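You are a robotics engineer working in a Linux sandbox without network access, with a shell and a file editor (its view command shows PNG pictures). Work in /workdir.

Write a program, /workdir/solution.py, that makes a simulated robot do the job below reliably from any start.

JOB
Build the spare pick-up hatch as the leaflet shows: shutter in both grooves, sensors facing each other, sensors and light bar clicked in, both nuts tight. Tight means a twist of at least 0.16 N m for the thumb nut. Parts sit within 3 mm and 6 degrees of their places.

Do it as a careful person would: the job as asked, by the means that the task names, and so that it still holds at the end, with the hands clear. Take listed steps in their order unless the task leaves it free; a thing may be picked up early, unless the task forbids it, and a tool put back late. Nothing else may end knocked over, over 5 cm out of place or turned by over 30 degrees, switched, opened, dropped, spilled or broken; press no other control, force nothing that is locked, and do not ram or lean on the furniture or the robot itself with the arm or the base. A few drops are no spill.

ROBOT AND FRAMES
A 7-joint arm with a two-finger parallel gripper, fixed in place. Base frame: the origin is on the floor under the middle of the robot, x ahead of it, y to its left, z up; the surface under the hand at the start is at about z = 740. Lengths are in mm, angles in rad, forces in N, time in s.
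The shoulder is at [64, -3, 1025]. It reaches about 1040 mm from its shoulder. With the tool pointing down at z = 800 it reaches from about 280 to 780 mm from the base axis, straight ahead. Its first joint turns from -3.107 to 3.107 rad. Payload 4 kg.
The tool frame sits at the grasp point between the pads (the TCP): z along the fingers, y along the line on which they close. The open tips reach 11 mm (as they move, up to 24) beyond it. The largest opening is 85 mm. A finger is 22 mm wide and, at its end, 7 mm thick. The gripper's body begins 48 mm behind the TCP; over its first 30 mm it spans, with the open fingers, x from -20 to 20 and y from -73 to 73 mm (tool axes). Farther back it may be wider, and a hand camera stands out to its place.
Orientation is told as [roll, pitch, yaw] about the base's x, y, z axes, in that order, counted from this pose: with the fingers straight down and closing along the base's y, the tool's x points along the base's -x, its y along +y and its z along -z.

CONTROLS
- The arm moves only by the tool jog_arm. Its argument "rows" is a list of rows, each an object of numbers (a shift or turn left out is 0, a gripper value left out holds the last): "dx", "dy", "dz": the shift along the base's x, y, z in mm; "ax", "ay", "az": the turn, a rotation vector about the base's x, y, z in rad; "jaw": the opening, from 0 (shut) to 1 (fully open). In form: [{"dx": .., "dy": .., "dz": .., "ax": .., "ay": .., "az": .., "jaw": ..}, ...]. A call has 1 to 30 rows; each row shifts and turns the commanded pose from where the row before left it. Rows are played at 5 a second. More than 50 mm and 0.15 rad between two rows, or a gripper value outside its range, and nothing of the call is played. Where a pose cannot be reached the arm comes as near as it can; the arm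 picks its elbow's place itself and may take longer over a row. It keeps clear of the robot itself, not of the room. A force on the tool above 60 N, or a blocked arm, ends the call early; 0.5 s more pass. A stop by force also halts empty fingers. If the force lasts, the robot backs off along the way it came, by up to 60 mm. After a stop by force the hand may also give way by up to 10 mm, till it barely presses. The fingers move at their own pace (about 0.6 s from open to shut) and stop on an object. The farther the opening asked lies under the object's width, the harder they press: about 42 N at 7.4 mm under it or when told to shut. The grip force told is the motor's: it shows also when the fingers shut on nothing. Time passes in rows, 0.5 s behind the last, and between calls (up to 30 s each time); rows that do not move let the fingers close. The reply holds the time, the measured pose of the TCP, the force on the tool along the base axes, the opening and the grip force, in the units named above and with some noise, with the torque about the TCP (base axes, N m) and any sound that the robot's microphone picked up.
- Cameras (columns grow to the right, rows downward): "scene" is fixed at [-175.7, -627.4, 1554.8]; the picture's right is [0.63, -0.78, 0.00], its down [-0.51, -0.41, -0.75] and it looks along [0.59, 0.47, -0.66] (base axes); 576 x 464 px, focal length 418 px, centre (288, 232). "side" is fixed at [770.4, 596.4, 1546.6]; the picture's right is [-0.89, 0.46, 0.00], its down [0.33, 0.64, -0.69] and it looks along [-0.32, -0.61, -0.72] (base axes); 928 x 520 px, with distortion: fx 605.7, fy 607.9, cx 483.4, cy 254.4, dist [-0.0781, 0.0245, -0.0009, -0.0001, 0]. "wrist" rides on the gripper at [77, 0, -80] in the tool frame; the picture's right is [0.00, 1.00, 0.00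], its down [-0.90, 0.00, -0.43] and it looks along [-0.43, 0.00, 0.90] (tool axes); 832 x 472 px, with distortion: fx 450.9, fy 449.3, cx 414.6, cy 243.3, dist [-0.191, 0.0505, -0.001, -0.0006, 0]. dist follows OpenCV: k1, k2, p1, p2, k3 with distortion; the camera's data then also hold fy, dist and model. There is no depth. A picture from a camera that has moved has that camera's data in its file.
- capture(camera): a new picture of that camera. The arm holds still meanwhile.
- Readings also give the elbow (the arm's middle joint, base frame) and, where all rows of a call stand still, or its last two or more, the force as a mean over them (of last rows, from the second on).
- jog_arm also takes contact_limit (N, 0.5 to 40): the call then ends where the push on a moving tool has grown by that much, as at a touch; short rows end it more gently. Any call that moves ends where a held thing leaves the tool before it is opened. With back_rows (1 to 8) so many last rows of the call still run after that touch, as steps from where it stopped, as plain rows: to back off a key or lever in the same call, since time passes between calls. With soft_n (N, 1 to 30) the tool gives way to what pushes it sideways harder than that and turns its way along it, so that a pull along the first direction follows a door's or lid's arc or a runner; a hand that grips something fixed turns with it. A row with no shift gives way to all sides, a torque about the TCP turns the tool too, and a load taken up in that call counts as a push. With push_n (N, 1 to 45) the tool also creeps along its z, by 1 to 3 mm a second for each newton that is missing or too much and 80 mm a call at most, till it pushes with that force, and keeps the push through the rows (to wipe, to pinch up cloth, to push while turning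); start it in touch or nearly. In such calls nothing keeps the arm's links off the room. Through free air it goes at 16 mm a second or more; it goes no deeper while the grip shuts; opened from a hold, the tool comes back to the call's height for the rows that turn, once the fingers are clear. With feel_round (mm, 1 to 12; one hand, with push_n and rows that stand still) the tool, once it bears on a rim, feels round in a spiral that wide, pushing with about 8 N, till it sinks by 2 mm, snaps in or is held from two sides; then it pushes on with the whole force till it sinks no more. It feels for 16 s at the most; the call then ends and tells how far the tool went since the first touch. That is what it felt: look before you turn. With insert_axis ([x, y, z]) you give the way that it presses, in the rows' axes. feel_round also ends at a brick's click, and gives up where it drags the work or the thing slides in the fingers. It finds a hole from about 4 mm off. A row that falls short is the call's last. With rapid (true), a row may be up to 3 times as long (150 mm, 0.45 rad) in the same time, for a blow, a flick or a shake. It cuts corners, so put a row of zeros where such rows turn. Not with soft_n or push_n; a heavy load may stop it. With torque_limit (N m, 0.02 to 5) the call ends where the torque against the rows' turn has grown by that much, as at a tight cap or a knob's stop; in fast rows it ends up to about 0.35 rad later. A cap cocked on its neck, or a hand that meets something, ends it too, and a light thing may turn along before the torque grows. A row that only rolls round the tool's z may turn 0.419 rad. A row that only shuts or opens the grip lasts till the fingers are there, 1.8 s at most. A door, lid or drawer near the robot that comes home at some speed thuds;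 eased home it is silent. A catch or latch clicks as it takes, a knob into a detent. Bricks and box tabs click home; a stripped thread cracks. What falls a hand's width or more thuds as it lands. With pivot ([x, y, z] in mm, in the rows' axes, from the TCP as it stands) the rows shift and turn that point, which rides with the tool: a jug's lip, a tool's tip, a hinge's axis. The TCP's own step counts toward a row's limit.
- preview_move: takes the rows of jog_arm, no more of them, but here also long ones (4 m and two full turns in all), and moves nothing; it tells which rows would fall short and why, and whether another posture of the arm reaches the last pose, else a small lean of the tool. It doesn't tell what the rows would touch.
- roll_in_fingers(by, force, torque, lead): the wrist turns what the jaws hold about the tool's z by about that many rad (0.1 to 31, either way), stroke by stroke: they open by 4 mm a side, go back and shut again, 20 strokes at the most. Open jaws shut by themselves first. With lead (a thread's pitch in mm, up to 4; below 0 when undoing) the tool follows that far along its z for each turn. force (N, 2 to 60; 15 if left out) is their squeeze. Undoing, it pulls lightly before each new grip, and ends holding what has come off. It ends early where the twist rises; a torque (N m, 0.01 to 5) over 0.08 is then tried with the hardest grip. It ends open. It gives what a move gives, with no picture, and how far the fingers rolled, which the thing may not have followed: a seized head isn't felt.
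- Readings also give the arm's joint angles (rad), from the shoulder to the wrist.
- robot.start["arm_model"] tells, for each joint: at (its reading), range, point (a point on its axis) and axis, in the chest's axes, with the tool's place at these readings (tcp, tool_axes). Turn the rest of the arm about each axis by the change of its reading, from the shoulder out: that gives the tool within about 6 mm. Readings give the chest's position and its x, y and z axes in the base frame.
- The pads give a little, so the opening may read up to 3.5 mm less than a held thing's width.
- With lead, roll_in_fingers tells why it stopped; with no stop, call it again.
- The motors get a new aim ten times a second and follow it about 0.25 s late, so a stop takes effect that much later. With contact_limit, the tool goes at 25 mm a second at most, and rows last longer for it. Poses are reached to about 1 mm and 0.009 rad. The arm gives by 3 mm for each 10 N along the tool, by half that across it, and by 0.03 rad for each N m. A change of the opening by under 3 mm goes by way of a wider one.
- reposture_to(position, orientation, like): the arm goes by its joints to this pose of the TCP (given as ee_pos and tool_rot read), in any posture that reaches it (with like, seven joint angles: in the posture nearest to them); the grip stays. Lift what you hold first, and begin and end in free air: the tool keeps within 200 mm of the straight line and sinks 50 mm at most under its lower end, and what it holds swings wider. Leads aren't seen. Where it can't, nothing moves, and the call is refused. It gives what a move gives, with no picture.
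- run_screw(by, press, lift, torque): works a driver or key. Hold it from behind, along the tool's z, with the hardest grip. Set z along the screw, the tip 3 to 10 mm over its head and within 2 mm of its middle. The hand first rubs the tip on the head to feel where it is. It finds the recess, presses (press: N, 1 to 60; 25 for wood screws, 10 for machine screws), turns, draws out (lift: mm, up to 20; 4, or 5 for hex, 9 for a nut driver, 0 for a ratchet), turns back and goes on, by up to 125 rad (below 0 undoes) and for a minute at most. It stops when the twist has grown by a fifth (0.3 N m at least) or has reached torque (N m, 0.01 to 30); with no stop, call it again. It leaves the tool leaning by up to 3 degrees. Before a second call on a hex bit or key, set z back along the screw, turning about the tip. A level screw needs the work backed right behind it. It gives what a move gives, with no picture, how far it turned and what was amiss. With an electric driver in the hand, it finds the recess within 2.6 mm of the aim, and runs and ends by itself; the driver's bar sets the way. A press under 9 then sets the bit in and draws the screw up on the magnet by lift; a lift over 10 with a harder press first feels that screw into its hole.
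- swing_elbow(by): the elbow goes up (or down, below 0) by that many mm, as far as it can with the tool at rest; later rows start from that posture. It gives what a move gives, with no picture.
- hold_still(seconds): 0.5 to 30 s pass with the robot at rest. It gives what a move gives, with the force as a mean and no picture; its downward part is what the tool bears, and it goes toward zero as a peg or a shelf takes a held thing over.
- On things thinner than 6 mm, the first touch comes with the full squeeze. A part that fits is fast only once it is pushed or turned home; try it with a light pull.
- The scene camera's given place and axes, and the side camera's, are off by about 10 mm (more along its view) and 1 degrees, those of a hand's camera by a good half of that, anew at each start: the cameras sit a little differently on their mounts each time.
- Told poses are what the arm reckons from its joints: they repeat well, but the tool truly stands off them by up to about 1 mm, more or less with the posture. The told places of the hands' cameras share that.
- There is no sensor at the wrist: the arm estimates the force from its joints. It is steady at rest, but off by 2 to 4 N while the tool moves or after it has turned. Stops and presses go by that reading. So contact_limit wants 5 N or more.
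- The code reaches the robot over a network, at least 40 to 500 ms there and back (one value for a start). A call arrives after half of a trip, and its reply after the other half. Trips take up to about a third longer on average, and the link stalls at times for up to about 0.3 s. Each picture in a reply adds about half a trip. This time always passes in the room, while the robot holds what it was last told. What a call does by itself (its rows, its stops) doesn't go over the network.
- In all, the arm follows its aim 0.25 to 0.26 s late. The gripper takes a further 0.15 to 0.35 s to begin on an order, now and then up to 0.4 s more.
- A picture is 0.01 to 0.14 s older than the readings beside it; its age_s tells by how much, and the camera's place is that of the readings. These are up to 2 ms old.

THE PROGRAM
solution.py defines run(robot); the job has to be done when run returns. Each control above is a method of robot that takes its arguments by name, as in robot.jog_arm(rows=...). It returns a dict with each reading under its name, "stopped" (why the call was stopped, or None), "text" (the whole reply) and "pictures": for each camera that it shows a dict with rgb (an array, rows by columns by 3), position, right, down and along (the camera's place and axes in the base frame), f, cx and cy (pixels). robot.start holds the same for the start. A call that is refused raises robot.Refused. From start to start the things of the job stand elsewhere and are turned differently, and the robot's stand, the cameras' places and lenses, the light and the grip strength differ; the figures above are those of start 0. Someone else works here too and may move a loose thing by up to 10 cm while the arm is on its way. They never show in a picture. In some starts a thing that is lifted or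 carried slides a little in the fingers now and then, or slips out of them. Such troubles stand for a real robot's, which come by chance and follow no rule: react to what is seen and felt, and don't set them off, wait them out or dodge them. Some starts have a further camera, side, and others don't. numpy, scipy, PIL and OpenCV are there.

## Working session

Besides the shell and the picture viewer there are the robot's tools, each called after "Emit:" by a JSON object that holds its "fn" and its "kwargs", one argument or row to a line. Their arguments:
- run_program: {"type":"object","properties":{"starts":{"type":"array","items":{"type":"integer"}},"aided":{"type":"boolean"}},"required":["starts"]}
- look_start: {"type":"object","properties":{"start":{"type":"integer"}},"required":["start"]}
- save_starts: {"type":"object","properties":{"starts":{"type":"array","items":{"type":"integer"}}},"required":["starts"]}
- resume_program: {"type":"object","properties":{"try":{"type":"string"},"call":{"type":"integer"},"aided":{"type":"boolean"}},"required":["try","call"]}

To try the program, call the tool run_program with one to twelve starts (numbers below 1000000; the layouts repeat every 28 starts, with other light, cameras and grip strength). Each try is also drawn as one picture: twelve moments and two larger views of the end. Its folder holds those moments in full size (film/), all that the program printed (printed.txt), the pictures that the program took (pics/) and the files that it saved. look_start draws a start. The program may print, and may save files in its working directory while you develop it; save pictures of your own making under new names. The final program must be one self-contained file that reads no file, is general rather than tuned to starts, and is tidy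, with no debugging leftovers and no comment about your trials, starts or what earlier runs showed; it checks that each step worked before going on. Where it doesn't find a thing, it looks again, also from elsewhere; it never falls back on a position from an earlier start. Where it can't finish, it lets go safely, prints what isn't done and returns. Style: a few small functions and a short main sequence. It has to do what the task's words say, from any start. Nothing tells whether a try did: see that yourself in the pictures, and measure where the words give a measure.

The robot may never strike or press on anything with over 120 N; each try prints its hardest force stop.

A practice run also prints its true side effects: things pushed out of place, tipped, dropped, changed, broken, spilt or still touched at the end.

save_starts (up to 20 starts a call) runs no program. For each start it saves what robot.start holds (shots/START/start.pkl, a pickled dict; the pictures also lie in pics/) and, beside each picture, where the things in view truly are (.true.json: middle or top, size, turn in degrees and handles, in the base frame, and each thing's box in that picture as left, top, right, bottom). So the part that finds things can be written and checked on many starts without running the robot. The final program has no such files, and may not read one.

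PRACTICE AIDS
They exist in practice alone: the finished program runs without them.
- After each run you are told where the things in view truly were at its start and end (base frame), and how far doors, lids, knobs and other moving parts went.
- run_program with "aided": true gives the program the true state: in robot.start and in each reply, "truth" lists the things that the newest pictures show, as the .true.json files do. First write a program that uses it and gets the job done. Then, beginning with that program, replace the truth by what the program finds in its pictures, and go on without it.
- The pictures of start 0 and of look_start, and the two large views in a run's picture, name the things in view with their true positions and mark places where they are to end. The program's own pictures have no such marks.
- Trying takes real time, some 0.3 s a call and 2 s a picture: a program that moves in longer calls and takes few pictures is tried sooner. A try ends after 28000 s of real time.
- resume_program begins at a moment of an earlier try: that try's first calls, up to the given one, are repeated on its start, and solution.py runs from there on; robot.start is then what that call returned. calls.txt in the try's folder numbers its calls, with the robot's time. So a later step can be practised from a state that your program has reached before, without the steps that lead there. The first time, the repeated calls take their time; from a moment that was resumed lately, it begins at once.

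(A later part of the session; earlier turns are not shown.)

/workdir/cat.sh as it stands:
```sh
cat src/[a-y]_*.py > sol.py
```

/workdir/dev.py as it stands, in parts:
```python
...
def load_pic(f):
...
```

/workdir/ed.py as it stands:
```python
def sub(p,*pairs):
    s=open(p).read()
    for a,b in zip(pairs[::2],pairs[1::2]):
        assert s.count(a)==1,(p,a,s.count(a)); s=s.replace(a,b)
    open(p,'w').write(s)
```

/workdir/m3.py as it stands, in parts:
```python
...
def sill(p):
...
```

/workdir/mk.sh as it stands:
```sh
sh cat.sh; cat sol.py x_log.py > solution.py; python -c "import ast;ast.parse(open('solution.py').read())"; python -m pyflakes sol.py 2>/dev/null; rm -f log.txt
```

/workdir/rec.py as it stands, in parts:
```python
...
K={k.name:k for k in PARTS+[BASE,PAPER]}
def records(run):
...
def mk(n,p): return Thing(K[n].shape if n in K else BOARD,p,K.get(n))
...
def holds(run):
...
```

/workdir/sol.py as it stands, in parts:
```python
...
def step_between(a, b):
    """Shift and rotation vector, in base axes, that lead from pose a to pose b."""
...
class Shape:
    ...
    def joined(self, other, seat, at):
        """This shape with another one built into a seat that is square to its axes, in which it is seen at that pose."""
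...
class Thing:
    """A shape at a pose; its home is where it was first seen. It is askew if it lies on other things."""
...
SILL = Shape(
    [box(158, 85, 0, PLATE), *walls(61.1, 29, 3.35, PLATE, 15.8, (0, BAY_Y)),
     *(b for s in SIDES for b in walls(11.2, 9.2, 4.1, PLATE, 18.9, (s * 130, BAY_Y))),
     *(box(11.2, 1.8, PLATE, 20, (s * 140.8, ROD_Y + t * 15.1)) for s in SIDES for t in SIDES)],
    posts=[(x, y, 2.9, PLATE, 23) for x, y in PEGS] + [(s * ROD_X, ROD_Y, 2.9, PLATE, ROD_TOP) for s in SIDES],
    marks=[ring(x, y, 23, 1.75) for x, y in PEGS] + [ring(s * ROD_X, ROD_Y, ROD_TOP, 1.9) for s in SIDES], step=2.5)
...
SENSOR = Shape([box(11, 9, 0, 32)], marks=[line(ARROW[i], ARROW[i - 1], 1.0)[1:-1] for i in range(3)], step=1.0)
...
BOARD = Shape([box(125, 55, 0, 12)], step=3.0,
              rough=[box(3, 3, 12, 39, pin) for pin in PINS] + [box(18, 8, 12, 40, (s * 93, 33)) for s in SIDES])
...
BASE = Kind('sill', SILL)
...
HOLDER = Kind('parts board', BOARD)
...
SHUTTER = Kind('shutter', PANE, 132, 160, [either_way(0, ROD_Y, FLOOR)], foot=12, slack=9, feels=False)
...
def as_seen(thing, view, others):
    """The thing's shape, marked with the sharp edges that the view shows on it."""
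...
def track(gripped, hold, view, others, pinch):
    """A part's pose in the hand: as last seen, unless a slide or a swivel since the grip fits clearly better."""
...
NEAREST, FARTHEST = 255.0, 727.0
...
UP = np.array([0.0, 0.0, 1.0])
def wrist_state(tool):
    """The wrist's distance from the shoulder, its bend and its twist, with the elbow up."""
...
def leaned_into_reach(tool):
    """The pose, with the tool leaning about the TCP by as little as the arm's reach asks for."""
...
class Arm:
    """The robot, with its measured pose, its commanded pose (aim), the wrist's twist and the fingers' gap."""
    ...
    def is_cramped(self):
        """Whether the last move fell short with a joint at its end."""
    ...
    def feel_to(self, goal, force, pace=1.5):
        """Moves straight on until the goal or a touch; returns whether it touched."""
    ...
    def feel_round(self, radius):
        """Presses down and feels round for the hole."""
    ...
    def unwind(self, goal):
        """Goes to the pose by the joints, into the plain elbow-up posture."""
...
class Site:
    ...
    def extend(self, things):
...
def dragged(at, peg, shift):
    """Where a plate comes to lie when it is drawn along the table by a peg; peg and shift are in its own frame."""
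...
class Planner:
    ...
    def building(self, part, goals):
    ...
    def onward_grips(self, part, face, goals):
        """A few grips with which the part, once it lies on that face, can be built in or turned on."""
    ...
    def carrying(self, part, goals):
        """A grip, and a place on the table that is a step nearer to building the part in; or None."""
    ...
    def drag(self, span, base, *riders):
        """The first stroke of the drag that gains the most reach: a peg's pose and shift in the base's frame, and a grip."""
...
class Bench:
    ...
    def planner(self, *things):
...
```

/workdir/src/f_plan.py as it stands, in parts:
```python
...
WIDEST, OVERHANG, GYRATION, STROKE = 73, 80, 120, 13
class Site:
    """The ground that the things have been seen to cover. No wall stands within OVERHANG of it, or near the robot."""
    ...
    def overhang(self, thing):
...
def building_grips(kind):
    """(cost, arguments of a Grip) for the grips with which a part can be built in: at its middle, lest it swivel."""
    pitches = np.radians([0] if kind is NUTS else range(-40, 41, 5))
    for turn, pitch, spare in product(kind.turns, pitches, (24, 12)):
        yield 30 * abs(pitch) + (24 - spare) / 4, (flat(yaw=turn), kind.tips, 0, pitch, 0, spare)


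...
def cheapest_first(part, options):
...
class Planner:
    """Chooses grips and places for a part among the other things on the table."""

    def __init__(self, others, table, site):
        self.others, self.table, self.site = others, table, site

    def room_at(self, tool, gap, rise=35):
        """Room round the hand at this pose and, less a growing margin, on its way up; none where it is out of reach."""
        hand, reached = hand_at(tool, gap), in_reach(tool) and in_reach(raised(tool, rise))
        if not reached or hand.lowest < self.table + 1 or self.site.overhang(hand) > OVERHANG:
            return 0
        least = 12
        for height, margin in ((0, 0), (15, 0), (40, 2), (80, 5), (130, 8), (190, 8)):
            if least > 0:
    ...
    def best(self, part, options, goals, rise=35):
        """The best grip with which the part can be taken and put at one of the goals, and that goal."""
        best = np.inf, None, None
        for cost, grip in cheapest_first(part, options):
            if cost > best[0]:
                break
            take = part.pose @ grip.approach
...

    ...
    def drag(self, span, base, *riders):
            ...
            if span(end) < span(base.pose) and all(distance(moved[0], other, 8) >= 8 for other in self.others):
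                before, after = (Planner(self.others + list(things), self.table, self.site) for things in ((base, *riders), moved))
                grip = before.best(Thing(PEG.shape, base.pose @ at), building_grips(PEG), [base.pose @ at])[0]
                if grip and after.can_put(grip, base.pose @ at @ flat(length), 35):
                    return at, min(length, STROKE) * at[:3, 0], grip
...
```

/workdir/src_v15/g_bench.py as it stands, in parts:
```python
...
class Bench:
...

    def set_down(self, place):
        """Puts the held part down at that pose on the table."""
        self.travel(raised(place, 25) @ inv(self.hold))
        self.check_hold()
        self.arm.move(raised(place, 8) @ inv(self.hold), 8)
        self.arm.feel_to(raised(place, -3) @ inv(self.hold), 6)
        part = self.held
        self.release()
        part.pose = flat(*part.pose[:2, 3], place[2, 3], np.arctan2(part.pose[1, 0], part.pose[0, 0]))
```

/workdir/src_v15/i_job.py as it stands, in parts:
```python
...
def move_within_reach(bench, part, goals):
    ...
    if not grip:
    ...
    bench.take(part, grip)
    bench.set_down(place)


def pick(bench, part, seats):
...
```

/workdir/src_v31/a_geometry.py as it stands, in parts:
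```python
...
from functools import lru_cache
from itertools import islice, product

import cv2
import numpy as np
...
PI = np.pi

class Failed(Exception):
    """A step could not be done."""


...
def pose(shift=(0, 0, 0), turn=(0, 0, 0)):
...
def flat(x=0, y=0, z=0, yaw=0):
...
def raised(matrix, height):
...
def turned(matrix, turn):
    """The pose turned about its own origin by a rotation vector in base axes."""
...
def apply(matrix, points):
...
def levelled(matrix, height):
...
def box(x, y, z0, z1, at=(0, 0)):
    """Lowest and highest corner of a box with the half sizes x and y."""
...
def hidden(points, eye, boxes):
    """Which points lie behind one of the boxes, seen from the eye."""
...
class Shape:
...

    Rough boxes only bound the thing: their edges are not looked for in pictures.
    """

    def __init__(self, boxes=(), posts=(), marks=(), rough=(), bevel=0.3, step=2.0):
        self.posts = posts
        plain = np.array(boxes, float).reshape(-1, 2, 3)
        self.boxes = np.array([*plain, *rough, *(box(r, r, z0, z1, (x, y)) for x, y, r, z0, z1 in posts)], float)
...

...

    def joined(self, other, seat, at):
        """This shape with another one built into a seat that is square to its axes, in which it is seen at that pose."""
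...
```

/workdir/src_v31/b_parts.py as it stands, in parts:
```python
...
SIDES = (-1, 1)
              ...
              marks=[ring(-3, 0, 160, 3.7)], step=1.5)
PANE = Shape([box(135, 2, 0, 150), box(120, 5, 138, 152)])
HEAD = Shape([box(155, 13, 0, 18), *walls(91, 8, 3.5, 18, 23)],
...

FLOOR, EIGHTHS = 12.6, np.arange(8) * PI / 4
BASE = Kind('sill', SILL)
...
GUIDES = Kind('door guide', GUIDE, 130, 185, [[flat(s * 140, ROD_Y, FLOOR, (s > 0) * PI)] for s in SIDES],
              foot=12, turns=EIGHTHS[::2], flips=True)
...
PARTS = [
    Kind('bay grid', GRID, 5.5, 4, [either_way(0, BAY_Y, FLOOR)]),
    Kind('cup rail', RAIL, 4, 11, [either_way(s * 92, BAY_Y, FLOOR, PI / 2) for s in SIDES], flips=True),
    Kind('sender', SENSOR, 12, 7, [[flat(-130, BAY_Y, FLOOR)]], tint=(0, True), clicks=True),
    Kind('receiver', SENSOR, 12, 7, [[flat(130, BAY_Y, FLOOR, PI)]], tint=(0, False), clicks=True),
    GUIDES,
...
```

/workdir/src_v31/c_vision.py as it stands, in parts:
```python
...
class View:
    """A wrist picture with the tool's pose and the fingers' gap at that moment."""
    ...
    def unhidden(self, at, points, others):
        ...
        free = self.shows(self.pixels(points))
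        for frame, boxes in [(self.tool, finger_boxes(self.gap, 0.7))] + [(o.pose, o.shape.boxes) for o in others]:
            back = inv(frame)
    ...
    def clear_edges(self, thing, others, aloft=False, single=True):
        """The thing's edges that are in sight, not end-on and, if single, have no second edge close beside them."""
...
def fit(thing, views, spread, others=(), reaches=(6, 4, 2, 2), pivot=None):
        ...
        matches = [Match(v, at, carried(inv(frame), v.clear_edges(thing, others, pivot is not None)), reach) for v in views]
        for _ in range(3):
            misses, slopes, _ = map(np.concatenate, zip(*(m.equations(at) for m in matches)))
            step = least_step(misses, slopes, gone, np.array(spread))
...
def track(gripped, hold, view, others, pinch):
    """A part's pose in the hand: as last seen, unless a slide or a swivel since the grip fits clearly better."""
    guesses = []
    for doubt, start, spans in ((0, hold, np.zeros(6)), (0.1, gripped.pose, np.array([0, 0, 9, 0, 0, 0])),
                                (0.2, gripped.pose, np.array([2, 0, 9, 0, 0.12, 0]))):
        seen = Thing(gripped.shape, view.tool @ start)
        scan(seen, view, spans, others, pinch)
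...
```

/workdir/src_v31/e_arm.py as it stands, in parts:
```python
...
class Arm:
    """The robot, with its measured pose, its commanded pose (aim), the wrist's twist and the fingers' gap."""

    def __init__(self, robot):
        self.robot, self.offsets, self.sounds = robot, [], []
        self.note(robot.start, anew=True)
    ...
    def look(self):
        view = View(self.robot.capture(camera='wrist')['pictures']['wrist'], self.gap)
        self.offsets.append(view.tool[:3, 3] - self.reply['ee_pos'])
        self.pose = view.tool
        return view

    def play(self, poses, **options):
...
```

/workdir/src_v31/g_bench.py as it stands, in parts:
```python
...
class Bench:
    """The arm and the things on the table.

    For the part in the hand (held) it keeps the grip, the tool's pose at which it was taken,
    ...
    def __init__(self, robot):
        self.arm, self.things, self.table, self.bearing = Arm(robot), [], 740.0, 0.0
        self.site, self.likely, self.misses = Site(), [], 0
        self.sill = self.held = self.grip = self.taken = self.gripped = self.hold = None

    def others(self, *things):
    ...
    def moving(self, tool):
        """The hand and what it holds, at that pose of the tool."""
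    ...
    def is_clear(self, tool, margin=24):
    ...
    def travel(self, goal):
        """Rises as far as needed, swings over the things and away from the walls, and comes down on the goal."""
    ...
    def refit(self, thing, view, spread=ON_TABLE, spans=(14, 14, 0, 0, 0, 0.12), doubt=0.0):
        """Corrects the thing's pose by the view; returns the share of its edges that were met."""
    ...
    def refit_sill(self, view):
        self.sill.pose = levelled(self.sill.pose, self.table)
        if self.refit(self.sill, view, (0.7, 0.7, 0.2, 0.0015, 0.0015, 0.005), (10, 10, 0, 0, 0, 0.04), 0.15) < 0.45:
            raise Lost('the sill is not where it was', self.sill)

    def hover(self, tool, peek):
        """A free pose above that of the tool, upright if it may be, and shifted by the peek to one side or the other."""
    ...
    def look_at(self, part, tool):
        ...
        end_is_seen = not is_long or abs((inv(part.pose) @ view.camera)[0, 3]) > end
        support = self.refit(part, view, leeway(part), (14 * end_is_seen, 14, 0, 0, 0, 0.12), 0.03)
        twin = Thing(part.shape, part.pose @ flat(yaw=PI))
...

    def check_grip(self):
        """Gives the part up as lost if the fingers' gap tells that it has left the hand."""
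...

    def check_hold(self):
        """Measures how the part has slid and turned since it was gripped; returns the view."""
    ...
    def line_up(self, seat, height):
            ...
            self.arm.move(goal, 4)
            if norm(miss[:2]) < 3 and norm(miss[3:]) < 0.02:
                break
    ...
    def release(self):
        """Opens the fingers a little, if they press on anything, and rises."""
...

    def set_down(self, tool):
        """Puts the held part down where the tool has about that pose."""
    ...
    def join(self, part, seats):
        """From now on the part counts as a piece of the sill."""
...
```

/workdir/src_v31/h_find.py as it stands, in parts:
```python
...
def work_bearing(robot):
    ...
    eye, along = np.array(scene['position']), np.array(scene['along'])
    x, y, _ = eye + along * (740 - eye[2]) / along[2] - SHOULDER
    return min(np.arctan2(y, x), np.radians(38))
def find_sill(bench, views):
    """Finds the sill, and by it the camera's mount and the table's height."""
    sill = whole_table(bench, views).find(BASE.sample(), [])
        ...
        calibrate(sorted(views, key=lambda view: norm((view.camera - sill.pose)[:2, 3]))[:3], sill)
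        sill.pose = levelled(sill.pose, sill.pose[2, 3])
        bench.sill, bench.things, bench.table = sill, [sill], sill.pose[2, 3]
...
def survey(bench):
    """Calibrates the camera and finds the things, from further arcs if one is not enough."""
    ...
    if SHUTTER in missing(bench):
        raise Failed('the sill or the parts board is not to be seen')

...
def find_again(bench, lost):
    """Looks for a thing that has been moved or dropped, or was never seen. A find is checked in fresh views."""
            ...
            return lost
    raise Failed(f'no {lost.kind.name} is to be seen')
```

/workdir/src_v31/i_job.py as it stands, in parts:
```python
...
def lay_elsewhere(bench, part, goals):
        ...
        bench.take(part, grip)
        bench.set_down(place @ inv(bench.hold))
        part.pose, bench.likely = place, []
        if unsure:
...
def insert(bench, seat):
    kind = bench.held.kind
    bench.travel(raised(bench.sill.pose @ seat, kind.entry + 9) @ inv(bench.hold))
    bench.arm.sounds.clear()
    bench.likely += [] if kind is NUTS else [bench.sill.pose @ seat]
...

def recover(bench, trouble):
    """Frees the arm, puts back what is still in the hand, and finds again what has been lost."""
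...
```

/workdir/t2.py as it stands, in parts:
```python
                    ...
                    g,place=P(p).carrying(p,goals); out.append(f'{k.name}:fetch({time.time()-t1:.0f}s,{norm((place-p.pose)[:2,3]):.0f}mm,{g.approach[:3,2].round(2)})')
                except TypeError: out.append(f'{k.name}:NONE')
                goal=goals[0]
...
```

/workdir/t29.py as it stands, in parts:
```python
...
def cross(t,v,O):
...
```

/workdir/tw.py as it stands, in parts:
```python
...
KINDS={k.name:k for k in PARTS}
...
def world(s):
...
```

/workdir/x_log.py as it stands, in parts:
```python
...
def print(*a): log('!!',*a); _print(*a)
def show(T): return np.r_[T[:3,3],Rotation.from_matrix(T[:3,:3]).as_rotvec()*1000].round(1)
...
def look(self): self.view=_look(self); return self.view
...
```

View /workdir/v/a.png

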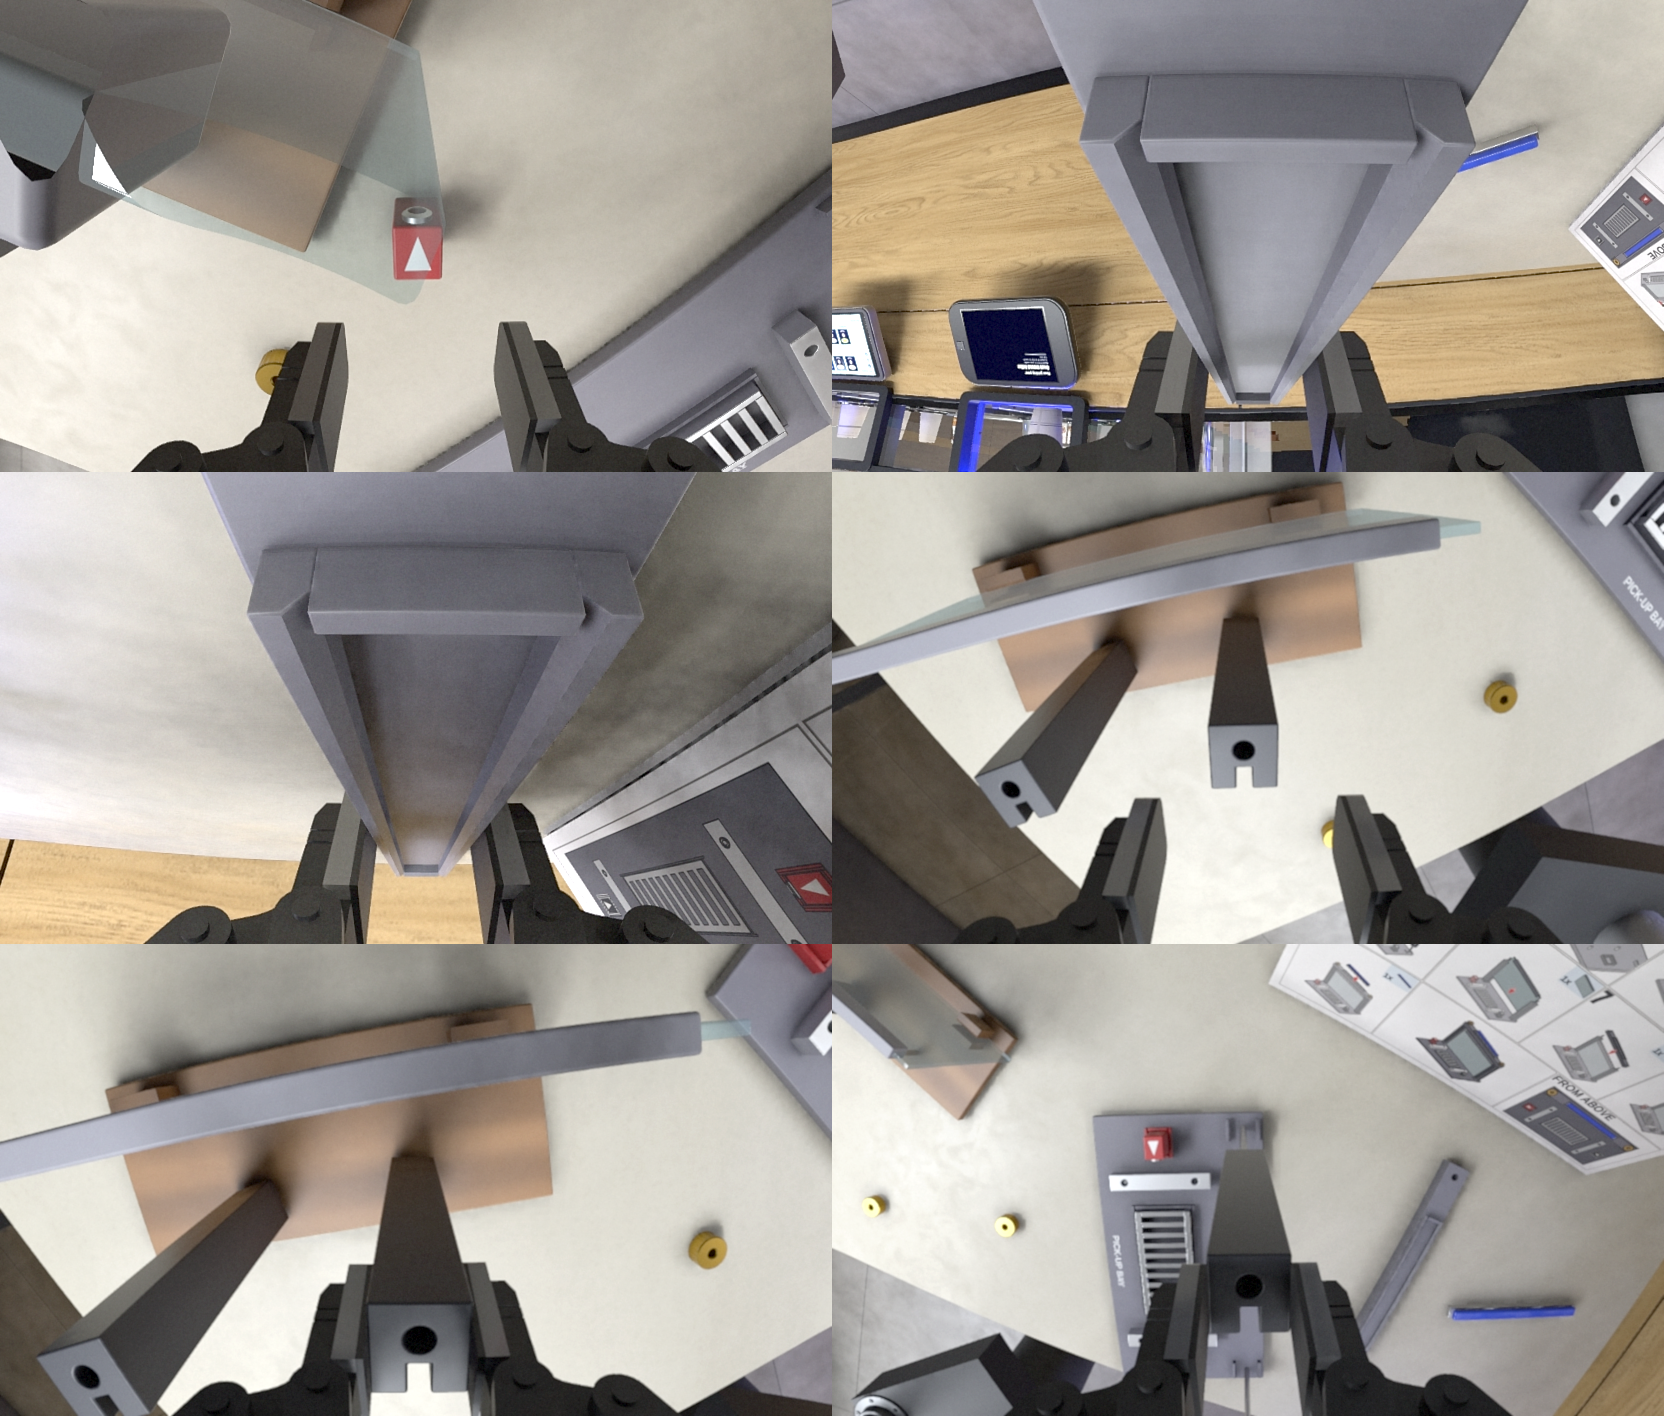

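```bash
cd /workdir; python - <<'E'
from ed import sub
sub('src/a_geometry.py','''class Failed(Exception):
    """A step could not be done."""
''','''class Stuck(Exception):
    """The job cannot go on."""


class Failed(Stuck):
    """A step went wrong, and may be tried again."""
''','''from itertools import islice, product
''','''from itertools import islice, product
from random import Random
''','''    Rough boxes only bound the thing: their edges are not looked for in pictures.
    """

    def __init__(self, boxes=(), posts=(), marks=(), rough=(), bevel=0.3, step=2.0):
        self.posts = posts
''','''    Rough boxes only bound the thing: their edges are not looked for in pictures. The first `clear` boxes hide nothing.
    """

    def __init__(self, boxes=(), posts=(), marks=(), rough=(), clear=0, bevel=0.3, step=2.0):
        self.posts, self.clear = posts, clear
''')
sub('src/b_parts.py','box(120, 5, 138, 152)])','box(120, 5, 138, 152)], clear=1)',
'''FLOOR, EIGHTHS = 12.6,''','''TABLE, FLOOR, EIGHTHS = 740.0, 12.6,''')
sub('src/c_vision.py','[(o.pose, o.shape.boxes) for o in others]','[(o.pose, o.shape.boxes[o.shape.clear:]) for o in others]',
'''    guesses = []
    for doubt, start, spans in ((0, hold, np.zeros(6)), (0.1, gripped.pose, np.array([0, 0, 9, 0, 0, 0])),
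                                (0.2, gripped.pose, np.array([2, 0, 9, 0, 0.12, 0]))):
''','''    slide, swivel = np.array([[0, 0, 9, 0, 0, 0], [2, 0, 9, 0, 0.12, 0]])
    bite, guesses = 2 * apply(inv(pinch), gripped.shape.skin)[:, 2].max(), []
    far = [(0.22, gripped.pose @ pose(-drop * pinch[:3, 2]), swivel) for drop in np.arange(14, bite, 12)]
    for doubt, start, spans in [(0, hold, 0 * slide), (0.1, gripped.pose, slide), (0.2, gripped.pose, swivel), *far]:
''')
sub('src/f_plan.py','''    """(cost, arguments of a Grip) for the grips with which a part can be built in: at its middle, lest it swivel."""
''','''    """(cost, arguments of a Grip) for the grips with which a part can be built in: at its middle, lest it swivel.

    A pitch that lowers the camera costs more than one that raises it.
    """
''','yield 30 * abs(pitch) + (24 - spare) / 4, (flat','yield 30 * abs(pitch) + 8 * pitch + (24 - spare) / 4, (flat',
'''    """Chooses grips and places for a part among the other things on the table."""

    def __init__(self, others, table, site):
        self.others, self.table, self.site = others, table, site
''','''    """Chooses grips and places for a part among the other things on the table. After setbacks it varies its choice."""

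    def __init__(self, others, table, site, setbacks=0):
        self.others, self.table, self.site = others, table, site
        self.whim, self.dice = 5 * max(setbacks - 1, 0), Random(setbacks)
''','''        for cost, grip in cheapest_first(part, options):
            if cost > best[0]:''','''        for cost, grip in cheapest_first(part, ((cost + self.dice.uniform(0, self.whim), grip) for cost, grip in options)):
            if cost > best[0]:''')
sub('src/g_bench.py','Arm(robot), [], 740.0, 0.0','Arm(robot), [], TABLE, 0.0',
'''    """The arm and the things on the table.
''','''    """The arm, the things on the table, those that are lost, and the number of setbacks in the present step.
''',
'''        self.site, self.likely, self.misses = Site(), [], 0
''','''        self.site, self.lost, self.setbacks, self.likely, self.misses = Site(), [], 0, [], 0
''','self.table, self.site)\n\n    def moving','self.table, self.site, self.setbacks)\n\n    def moving',
'''        self.sill.pose = levelled(self.sill.pose, self.table)
        if self.refit''','''        """Corrects the sill's pose by the view, unless the held part hides it."""
        if len(view.clear_edges(self.sill, self.others(self.sill))) < 60:
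            return
        self.sill.pose = levelled(self.sill.pose, self.table)
        if self.refit''')
s=open('src/g_bench.py').read()
a=s.index('    def hover'); b=s.index('        support = self.refit(part, view, leeway')
s=s[:a]+'''    def share_in_sight(self, part, tool):
        eye = (tool @ View.mount)[:3, 3]
        return 1 - np.any([hidden(apply(inv(other.pose), part.skin), apply(inv(other.pose), eye), other.shape.boxes)
                           for other in self.others(part)], axis=0).mean()

    def hover(self, part, tool):
        """A free pose above that of the tool from which the part is in sight: a long one from aside and beyond its end."""
        plumb = turned(tool, np.cross(tool[:3, 2], -UP))
        if part.kind.is_long:
            stands = [plumb @ flat(min(part.shape.high[0] - 45, 95), side * 22) for side in SIDES]
        else:
            stands = [plumb, tool] + [plumb @ flat(yaw=yaw) for yaw in (PI / 2, -PI / 2, PI)]
        hovers = [leaned_into_reach(raised(stand, height)) for height, stand in product((60, 110, 160), stands)]
        free = [hover for hover in hovers if abs(wrist_state(hover)[2]) < 2.9
                and self.is_clear(hover, 12) and self.overhang(hover) < OVERHANG + 10]
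        return max(free + [leaned_into_reach(raised(tool, 60))], key=lambda hover: min(self.share_in_sight(part, hover), 0.65))

    def look_at(self, part, tool):
        """Corrects the pose of a part that is to be taken with that tool pose; lengthwise only where its end is seen."""
        self.travel(self.hover(part, tool))
        view = self.arm.look()
        end_is_seen = not part.kind.is_long or abs((inv(part.pose) @ view.camera)[0, 3]) > part.shape.high[0]
'''+s[b:]
a=s.index('    def check_grip'); b=s.index('    def check_hold')
s=s[:a]+'''    def holds(self):
        return self.held is not None and self.spans(self.grip.width, self.grip.skew)

    def check_grip(self):
        if not self.holds():
            raise Failed('it has slipped out of the fingers')

'''+s[b:]
a=s.index('    def set_down'); b=s.index('    def join')
s=s[:a]+'''    def set_down(self, place):
        """Lowers the held part until it rests at about that pose."""
        arm, tool = self.arm, place @ inv(self.hold)
        self.travel(leaned_into_reach(raised(tool, 65)))
        if not arm.feel_to(raised(tool, 35), 8, 4):
            arm.feel_to(raised(tool, -4), 8, 2)
        if self.held.kind is GUIDES and arm.pose[2, 3] > tool[2, 3] + 12:
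            arm.feel_round(3)
            arm.feel_to(raised(arm.aim, tool[2, 3] - 4 - arm.aim[2, 3]), 8, 2)
        self.check_grip()

    def free_hand(self):
        """Puts the held part back or, where the way is barred, straight down; then lets go and rises."""
        arm = self.arm
        if arm.is_cramped() and self.is_clear(arm.pose, 12):
            arm.unwind(leaned_into_reach(raised(arm.pose, 120)))
        try:
            if self.holds():
                self.set_down(self.taken @ self.gripped.pose)
        except Failed:
            if self.holds():
                arm.feel_to(raised(arm.aim, self.table - 4 - self.moving(arm.aim)[1].lowest), 8, 3)
        self.release()

'''+s[b:]
open('src/g_bench.py','w').write(s)
sub('src/g_bench.py','''        for _ in range(3):
            view = self.check_hold()''','''        for _ in range(4):
            view = self.check_hold()''','''            if norm(miss[:2]) < 3 and norm(miss[3:]) < 0.02:''','''            if norm(miss[:2]) < 3 and abs(miss[2]) < 15 and norm(miss[3:]) < 0.02:''')
sub('src/h_find.py','(740 - eye[2])','(TABLE - eye[2])','''"""Finds the sill, and by it the camera's mount and the table's height."""''','''"""Finds the sill, and by it the camera's mount and, to about 1.5 mm, the table's height."""''',
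'sill.pose = levelled(sill.pose, sill.pose[2, 3])','sill.pose = levelled(sill.pose, np.clip(TABLE, sill.pose[2, 3] - 1.5, sill.pose[2, 3] + 1.5))',
"raise Failed('the sill or the parts","raise Stuck('the sill or the parts","raise Failed(f'no {lost","raise Stuck(f'no {lost")
s=open('src/i_job.py').read()
a=s.index('def recover')
s=s[:a]+'''def recover(bench):
    """Frees the hand, and finds again what has been lost or has left the hand."""
    bench.free_hand()
    while bench.lost:
        find_again(bench, bench.lost[-1])
        bench.lost.pop()


def persist(bench, name, step, *arguments):
    """Does a step, and begins it again where something goes wrong."""
    for bench.setbacks in range(8):
        try:
            if bench.setbacks:
                recover(bench)
            return step(bench, *arguments)
        except Failed as trouble:
            print(f'{name}: {trouble}')
            for thing in (bench.held, trouble.thing):
                bench.lost += [thing] if thing and thing not in bench.lost else []
    raise Stuck(f'the {name} could not be put in its place')


def run(robot):
    bench = Bench(robot)
    steps = [(kind, seats) for kind in PARTS for seats in kind.seats]
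    try:
        survey(bench)
        persist(bench, 'sill', draw_near, span_to_nuts, bench.sill)
        while steps:
            persist(bench, steps[0][0].name, add_part, *steps[0])
            steps.pop(0)
        print('The hatch is built.')
    except (Stuck, robot.Refused) as trouble:
        print(f'Stopped: {trouble}. Not built in: ' + ', '.join(kind.name for kind, _ in steps))
    with suppress(Failed, robot.Refused):
        bench.free_hand()
'''
open('src/i_job.py','w').write(s)
sub('src/i_job.py','''        bench.set_down(place @ inv(bench.hold))
''','''        bench.set_down(place)
        bench.release()
''','''    bench.travel(raised(bench.sill.pose @ seat, kind.entry + 9) @ inv(bench.hold))
''','''    bench.travel(leaned_into_reach(raised(bench.sill.pose @ seat, kind.entry + 35) @ inv(bench.hold)))
''')
sub('src/a_geometry.py','''    """A step went wrong, and may be tried again."""


class Lost(Failed):
    """A thing is not where it was thought to be."""

    def __init__(self, message, thing):
''','''    """A step went wrong and may be tried again. Where a thing is named, it is not where it was thought to be."""

    def __init__(self, message, thing=None):
''')
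import glob
for f in glob.glob('src/*.py'):
    s=open(f).read().replace('Lost(','Failed('); open(f,'w').write(s)
E
grep -n Lost src/*.py x_log.py x6.py; sh mk.sh; cat x6.py | head -50; cat t27.py | head -40
```

```text
# drop experiment
_rng=np.random.default_rng(int(abs(hash(str(_time.time())))%100000))
_dropped=set(); _pending=[False]; _DR=open('drops.pkl','wb')
_insert=insert
def insert(bench,seat):
    if bench.held.kind is not SHUTTER and id(bench.held) not in _dropped:
        _dropped.add(id(bench.held)); _pending[0]=True
    return _insert(bench,seat)
_glide=Arm.glide
def glide(self,poses):
    if not _pending[0]: return _glide(self,poses)
    _pending[0]=False; k=int(_rng.uniform(.15,1)*len(poses)); n=max(k-4,0)
    if n: self.play(poses[:n])
    rows=[]
    for i,g in enumerate(poses[n:k+3]):
        st=step_between(self.aim,g); c=int(np.ceil(max(norm(st[:3])/49,norm(st[3:])/.148,1))); rows+=[dict(zip(('dx','dy','dz','ax','ay','az'),map(float,st/c)),**({'jaw':1.0} if n+i>=k-2 else {}))]*c; self.aim=g
    self.note(self.robot.jog_arm(rows=rows[:30]),anew=True); self.open_to(85); log('DROP at',self.pose[:3,3].round(),self.sounds[-1:])
    raise Failed('dropped')
Arm.glide=glide
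def tighten(bench): pass
_find=Survey.find
def find(self,sample,known,fallen=False):
    t=_time.process_time(); r=_find(self,sample,known,fallen)
    if fallen:
        b=_B[0]; T=[(t['centre'],t.get('tilt')) for t in b.arm.robot.last if _TN.get(t['name'],t['name'])==nm(sample)]
        log('  search call',b.arm.robot.n,len(self.views),'->',r and (r.skin.mean(0).round(),r.footing[:3,2],r.askew),'truth',T,f'{_time.process_time()-t:.0f}s')
        _pk.dump(dict(call=b.arm.robot.n,n=len(self.views),low=self.low,size=self.size,name=nm(sample),known=[(nm(t),t.pose) for t in known],seated=list(_SEATED),mount=View.mount,table=b.table,truth=T,found=r and (r.pose,r.askew)),_DR); _DR.flush()
    return r
Survey.find=find
_B=[]
def run(robot):
    robot=Logged(robot); bench=Bench(robot); _B.append(bench)
    try:
        survey(bench)
        for kind in PARTS:
            for seats in kind.seats:
                try: persist(bench,kind.name,add_part,kind,seats)
                except Failed as e:
                    print('GIVEN UP',kind.name,e)
                    with suppress(Failed): recover(bench,None)
                    if kind in (GUIDES,): return
                    if kind.name=='head bar': return
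                    bad=[t for t in bench.loose(kind) if id(t) in _dropped]
                    for t in bad: t.kind=Kind('junk',t.shape)
    except Exception:
        import traceback; log(traceback.format_exc()); _print(traceback.format_exc()[-300:])
    finally: log('wall',round(_time.time()-robot.t0),'sim',robot.t,'cpu',round(_time.process_time()),'calls',robot.n,'pics',robot.pics)
from fs import *
from t26 import peeks
import os,sys
class B(Bench):
    def __init__(s,things): s.things=things
def test(name,pks,N=6,amp=3,**kw):
  rng=np.random.default_rng(0); tot={}
  for run in sorted(r for r in os.listdir('runs') if r.startswith('029')):
    S=[r for r in peeks(run) if r['name']==name and r['truth']]
    if not S: continue
    s=K[name].shape; c=np.array(S[-1]['truth'][0]['centre']); p=S[0]['new']; e=(inv(p)@np.r_[c,1])[:3]-(s.low+s.high)/2
    if norm(e)>8: continue
    t=mk(name,p); V=[view(r) for r in S]; fit(t,V,leeway(t),others(S[0]),(6,4,3,2,2)); ref=t.pose
    for r in S:
        if r['peek'] not in pks: continue
        v=view(r); O=others(r)
        for k in range(N):
            t=mk(name,ref@flat(*rng.uniform(-amp,amp,2),0,rng.uniform(-.015,.015)))
            sup=B(O+[t]).refit(t,v,leeway(t),**kw); d=apply(inv(ref)@t.pose,[(0,0,s.high[2])])[0]
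            tot.setdefault(r['peek'],[]).append((d[0],d[1],sup,np.arctan2(*(inv(ref)@t.pose)[[1,0],0]),int(run[9:])))
  for n,a in sorted(tot.items()):
    a=np.array(a); bad=(np.abs(a[:,0])>1.5)|(np.abs(a[:,1])>1.5)
    print(' ',name,n,len(a),'bad',bad.mean().round(2),'rms',np.sqrt((a[~bad,:2]**2).mean(0)).round(2),'yaw',round(1000*a[~bad,3].std(),1),'sup',a[~bad,2].mean().round(2),a[~bad,2].min().round(2),'bad:',[(int(b[4]),round(float(b[0]),1),round(float(b[1]),1),round(float(b[2]),2)) for b in a[bad][:7]])
if __name__=='__main__':
    test('head bar',[(75,-25),(95,0),(95,25)]); test('shutter',[(55,-25),(70,25),(90,-20)]); test('light bar',[(0,25),(20,-25),(35,20),(45,-15)])
```

```bash
cd /workdir; python - <<'E'
from ed import sub
sub('src/i_job.py','''    for bench.setbacks in range(8):
        try:
            if bench.setbacks:
''','''    for setbacks in range(8):
        bench.setbacks = setbacks
        try:
            if setbacks:
''')
E
sh mk.sh; cat > t38.py <<'E'
from fs import *
import time
for run in sys.argv[1:]:
    t0=time.time(); n=0; out=[]
    for r in records(run):
        if not r['held']: continue
        v=view(r); O=others(r)
        if r['what']=='memo':
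            t=mk(r['name'],r['new']); hold=inv(v.tool)@r['new']; g=Thing(as_seen(t,v,O),hold); continue
        hold=track(g,hold,v,O,r['pinch']); n+=1
        d=(inv(r['new']@r['pinch'])@v.tool@hold@r['pinch']); s=K[r['name']].shape
        if norm(d[:3,3])>1.2:
            mid=apply(v.tool@hold,(s.low+s.high)/2+(1.5*(s is SENSOR),0,0))
            out.append(f"#{r['call']} {r['name']} {show(d)[[0,2,4]]} err {(r['truth'][0]['centre']-mid).round(1) if r['truth'] else None}")
    print(run,n,f'{time.time()-t0:.0f}s',*out[:6],flush=True)
E
(timeout 560 python t38.py 031_start78 $(ls runs | grep '^031' | grep -v 78) 029_start0 029_start10 029_start11 029_start16 > o1.txt 2>&1 &  timeout 560 python t38.py $(ls runs | grep '^030') 029_start21 029_start25 029_start36 029_start47 > o2.txt 2>&1; wait); cat o1.txt o2.txt | cut -c1-420
```

```text
031_start78 23 5s #130 door guide [ -0.1 -26.2   1.7] err [-0.9  1.  -1.1] #133 door guide [ -0.1 -26.3   1.8] err [-0.7  1.8 -0.2] #136 door guide [ -0.1 -26.3   1.7] err [-1.1  1.1 -0.9] #139 door guide [ -0.1 -26.3   1.8] err [-2.   0.6 -0.7] #141 door guide [ -0.1 -26.3   1.8] err [-1.6  0.3 -1.1] #143 door guide [ -0.1 -26.4   1.9] err [-0.5  2.9 -1. ]
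031_start109 25 9s
031_start61 6 2s
031_start68 30 7s
031_start69 29 7s
031_start73 28 6s
031_start80 26 5s
031_start83 29 6s
029_start0 0 0s
029_start10 0 0s
029_start11 0 0s
029_start16 0 0s
030_start56 28 6s
030_start66 29 7s
030_start67 30 7s
030_start72 30 6s
030_start77 35 8s
030_start79 34 7s
030_start81 5 4s
030_start82 28 5s
029_start21 0 0s
029_start25 0 0s
029_start36 0 0s
029_start47 0 0s
```

```bash
cd /workdir; cat > t39.py <<'E'
from tw import *
from dev import load_pic
import time,sys
V0=View(load_pic('start0/pics/000_wrist.png'),85)
def fake(tool,gap):
    v=copy(V0); v.tool,v.gap=tool,gap; return v
class A: gap=85
for s in map(int,sys.argv[1:]):
    W=world(s); out=[]; sill=[t for t in W if t.shape is SILL][0]; t0=time.time()
    board=[t for t in W if t.shape is BOARD][0]; board.kind=HOLDER; sill.kind=BASE
    b=Bench.__new__(Bench); b.arm=A(); b.things=W; b.table=740.; b.site=Site(); b.site.extend(W); b.held=None; b.setbacks=0; b.sill=sill
    def seen(p,tool,gap):
        b.arm.gap=gap; h=b.hover(p,tool); v=fake(h,gap); n=len(v.clear_edges(p,b.others(p))); n0=len(v.clear_edges(p,[]))
        d=step_between(tool,h); sh=b.share_in_sight(p,h)
        if sh<.8 or n<40 or abs(d[5])>.8 or d[2]>70 or not b.is_clear(h,8): out.append(f'{p.kind.name}:see {sh:.2f} n{n}/{n0} up{d[2]:.0f} yaw{d[5]:.1f} {"" if b.is_clear(h,8) else "TIGHT"}')
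    def draw(span,base,*riders):
        for _ in range(8):
            if span(base.pose)<=FARTHEST: break
            peg,shift,g=b.planner(base,*riders).drag(span,base,*riders); end=dragged(base.pose,peg[:3,3],shift); seen(base,base.pose@peg@g.tool,g.opening)
            sh=end@inv(base.pose)
            for t in (base,*riders): t.pose=sh@t.pose
    draw(span_to_nuts,sill)
    for k in KINDS.values():
        for seats in k.seats:
            p=[t for t in W if t.kind is k][0]; goals=[sill.pose@x for x in seats]
            g,goal=b.planner(p).building(p,goals)
            if g is None and k is SHUTTER:
                tools=[inv(board.pose)@raised(p.pose@grip.tool,35) for grip in b.planner(p).onward_grips(p,p.footing,goals)]
                draw(lambda at:min((wrist_state(at@t)[0] for t in tools),default=np.inf),board,p)
            elif g is None:
                r=b.planner(p).carrying(p,goals)
                if not r: out.append(f'{k.name}:NONE')
                else: seen(p,p.pose@r[0].approach,r[0].opening); p.pose=r[1]; out.append(f'[{k.name} fetched]')
            g,goal=b.planner(p).building(p,goals)
            if g:
                seen(p,p.pose@g.approach,g.opening); pitch=np.degrees(np.arcsin(-g.tool[2,0]))
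                p.pose=raised(goal,k.entry+5); n=len(fake(p.pose@g.tool,g.width).clear_edges(sill,b.others(sill)))
                if n<150 or pitch>16: out.append(f'{k.name}:pitch{pitch:.0f} sill n{n}')
            else: out.append(f'{k.name}:NOGRIP')
            W.remove(p); sill.shape=sill.shape.joined(p.shape,seats[0],seats[0])
    print(s,f'{time.time()-t0:.0f}s','; '.join(out),flush=True)
E
(timeout 550 python t39.py $(seq 0 13) > o1.txt 2>&1 &  timeout 550 python t39.py $(seq 14 27) > o2.txt 2>&1; wait); cat o1.txt o2.txt | cut -c1-420
```

```text
0 3s bay grid:pitch-0 sill n130
1 5s bay grid:pitch-0 sill n130; [sender fetched]
2 9s bay grid:pitch-0 sill n130; [head bar fetched]
3 5s bay grid:pitch-0 sill n130; parts board:see 0.69 n202/220 up110 yaw-1.6 ; parts board:see 0.69 n165/176 up110 yaw1.6 
4 3s bay grid:pitch-0 sill n130
5 3s 
6 3s bay grid:pitch-0 sill n130
7 3s bay grid:pitch-0 sill n130
8 2s bay grid:pitch-0 sill n130; light bar:see 1.00 n9/9 up61 yaw0.1 
9 8s bay grid:pitch-0 sill n130; sender:see 1.00 n182/182 up110 yaw0.0 ; [sender fetched]; [thumb nut fetched]
10 3s bay grid:pitch-0 sill n130; [thumb nut fetched]
11 3s bay grid:pitch-0 sill n130; [thumb nut fetched]
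12 4s sill:see 1.00 n535/535 up110 yaw0.0 ; sill:see 1.00 n607/607 up110 yaw0.0 ; sill:see 1.00 n501/501 up110 yaw0.0 ; bay grid:pitch-0 sill n130
13 3s bay grid:pitch-0 sill n130
14 3s bay grid:pitch-0 sill n130
15 3s bay grid:pitch-0 sill n130
16 2s bay grid:pitch-0 sill n130
17 4s sill:see 1.00 n607/607 up110 yaw0.0 ; sill:see 1.00 n535/535 up110 yaw0.0 ; bay grid:pitch-0 sill n130; parts board:see 0.69 n204/220 up110 yaw1.6 
18 5s bay grid:pitch-0 sill n130; [sender fetched]
19 3s bay grid:pitch-5 sill n129; thumb nut:see 1.00 n82/82 up160 yaw0.0 
20 3s bay grid:pitch-0 sill n130
21 3s bay grid:pitch-0 sill n130; thumb nut:see 1.00 n74/74 up110 yaw0.0 
22 3s bay grid:pitch-0 sill n130; receiver:see 1.00 n191/191 up110 yaw-1.5 
23 3s bay grid:pitch-0 sill n130; thumb nut:see 1.00 n74/74 up110 yaw0.0 
24 9s sill:see 1.00 n535/535 up110 yaw0.0 ; sill:see 1.00 n607/607 up110 yaw0.0 ; sill:see 1.00 n501/501 up110 yaw0.0 ; bay grid:pitch-0 sill n130; [cup rail fetched]; [head bar fetched]
25 4s [sender fetched]
26 3s bay grid:pitch-0 sill n130; cup rail:pitch30 sill n1242
27 3s bay grid:pitch-0 sill n130; head bar:see 1.00 n231/231 up110 yaw0.0 
```

```bash
cd /workdir; python - <<'E'
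from ed import sub
s=open('src/g_bench.py').read()
a=s.index('    def share_in_sight'); b=s.index('    def hover')
s=s[:a]+'''    def edges_in_sight(self, thing, tool):
        """How many of the thing's edge samples the camera would show with the tool at that pose."""
        view = copy(self.arm.view)
        view.tool, view.gap = tool, self.arm.gap
        return len(view.clear_edges(thing, self.others(thing)))

'''+s[b:]
open('src/g_bench.py','w').write(s)
sub('src/g_bench.py','min(self.share_in_sight(part, hover), 0.65))','min(self.edges_in_sight(part, hover), 60))',
'if len(view.clear_edges(self.sill, self.others(self.sill))) < 60:','if self.edges_in_sight(self.sill, view.tool) < 60:')
sub('src/e_arm.py','''        view = View(self.robot.capture(camera='wrist')['pictures']['wrist'], self.gap)
        self.offsets.append(view.tool[:3, 3] - self.reply['ee_pos'])
        self.pose = view.tool
        return view
''','''        self.view = View(self.robot.capture(camera='wrist')['pictures']['wrist'], self.gap)
        self.offsets.append(self.view.tool[:3, 3] - self.reply['ee_pos'])
        self.pose = self.view.tool
        return self.view
''','self.robot, self.offsets, self.sounds = robot, [], []','self.robot, self.offsets, self.sounds, self.view = robot, [], [], None',
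'''the wrist's twist and the fingers' gap."""''','''the wrist's twist, the fingers' gap and the last view."""''')
sub('t39.py','class A: gap=85','class A: gap=85; view=V0',"sh=b.share_in_sight(p,h)","sh=n/max(n0,1); x=(inv(p.pose)@v.camera)[0,3]","or not b.is_clear(h,8): out","or not b.is_clear(h,8) or (p.kind.is_long and abs(x)<p.shape.high[0]): out","up{d[2]:.0f}","x{x:.0f} up{d[2]:.0f}","n<150","n<100")
E
sh mk.sh; cat > t40.py <<'E'
from fs import *
class B(Bench):
    def __init__(s,things): s.things=things
for r in records('031_start61'):
    if r['name']=='sender':
        t=mk('sender',r['old']); O=others(r); print(r['call'],B(O+[t]).refit(t,view(r),doubt=.03),show(inv(r['old'])@t.pose))
E
python t40.py
(timeout 550 python t39.py $(seq 0 13) > o1.txt 2>&1 &  timeout 550 python t39.py $(seq 14 27) > o2.txt 2>&1; wait); cat o1.txt o2.txt | cut -c1-420
```

```text
79 0.9899132787210588 [ 0.8  0.4  0.  -0.  -0.  16.6]
97 0.9949566393605295 [ 1.   0.8 -0.  -0.  -0.   6.5]
115 0.9757523673526513 [ 0.1  0.5 -0.  -0.  -0.   5.3]
133 0.9851908114336291 [ 0.4  0.3 -0.  -0.  -0.  -0.4]
151 0.9883578415208605 [ 0.5  0.2  0.  -0.  -0.   8.9]
169 0.9796183809360921 [ 0.3  0.4 -0.  -0.  -0.   7.4]
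0 3s 
1 5s [sender fetched]
2 9s [head bar fetched]
3 5s parts board:see 1.00 n179/179 x12 up110 yaw0.0 ; parts board:see 1.00 n168/168 x78 up110 yaw0.0 
4 3s 
5 3s 
6 3s 
7 4s 
8 3s 
9 9s sender:see 1.00 n182/182 x-77 up110 yaw0.0 ; [sender fetched]; [thumb nut fetched]
10 4s [thumb nut fetched]
11 4s [thumb nut fetched]
12 5s sill:see 1.00 n535/535 x38 up110 yaw0.0 ; sill:see 1.00 n607/607 x53 up110 yaw0.0 ; sill:see 1.00 n501/501 x25 up110 yaw0.0 
13 4s 
14 3s 
15 3s 
16 3s 
17 5s sill:see 1.00 n607/607 x54 up110 yaw0.0 ; sill:see 1.00 n535/535 x-38 up110 yaw0.0 ; parts board:see 1.00 n179/179 x-12 up110 yaw0.0 
18 5s [sender fetched]
19 3s thumb nut:see 1.00 n82/82 x77 up160 yaw0.0 
20 3s 
21 4s thumb nut:see 1.00 n74/74 x-0 up110 yaw0.0 
22 4s receiver:see 1.00 n191/191 x-9 up110 yaw-1.5 
23 3s thumb nut:see 1.00 n74/74 x77 up110 yaw0.0 
24 10s sill:see 1.00 n535/535 x38 up110 yaw0.0 ; sill:see 1.00 n607/607 x54 up110 yaw0.0 ; sill:see 1.00 n501/501 x25 up110 yaw0.0 ; [cup rail fetched]; head bar:see 1.00 n337/337 x-41 up61 yaw0.1 ; [head bar fetched]; head bar:see 1.00 n174/174 x-123 up60 yaw0.0 
25 4s [sender fetched]; head bar:see 1.00 n118/118 x131 up65 yaw0.1 
26 4s cup rail:pitch30 sill n1242
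27 3s head bar:see 1.00 n231/231 x172 up110 yaw0.0 
```

```bash
cd /workdir; sh mk.sh; rm -rf src_v32; cp -r src src_v32
```

```text
(no output)
```

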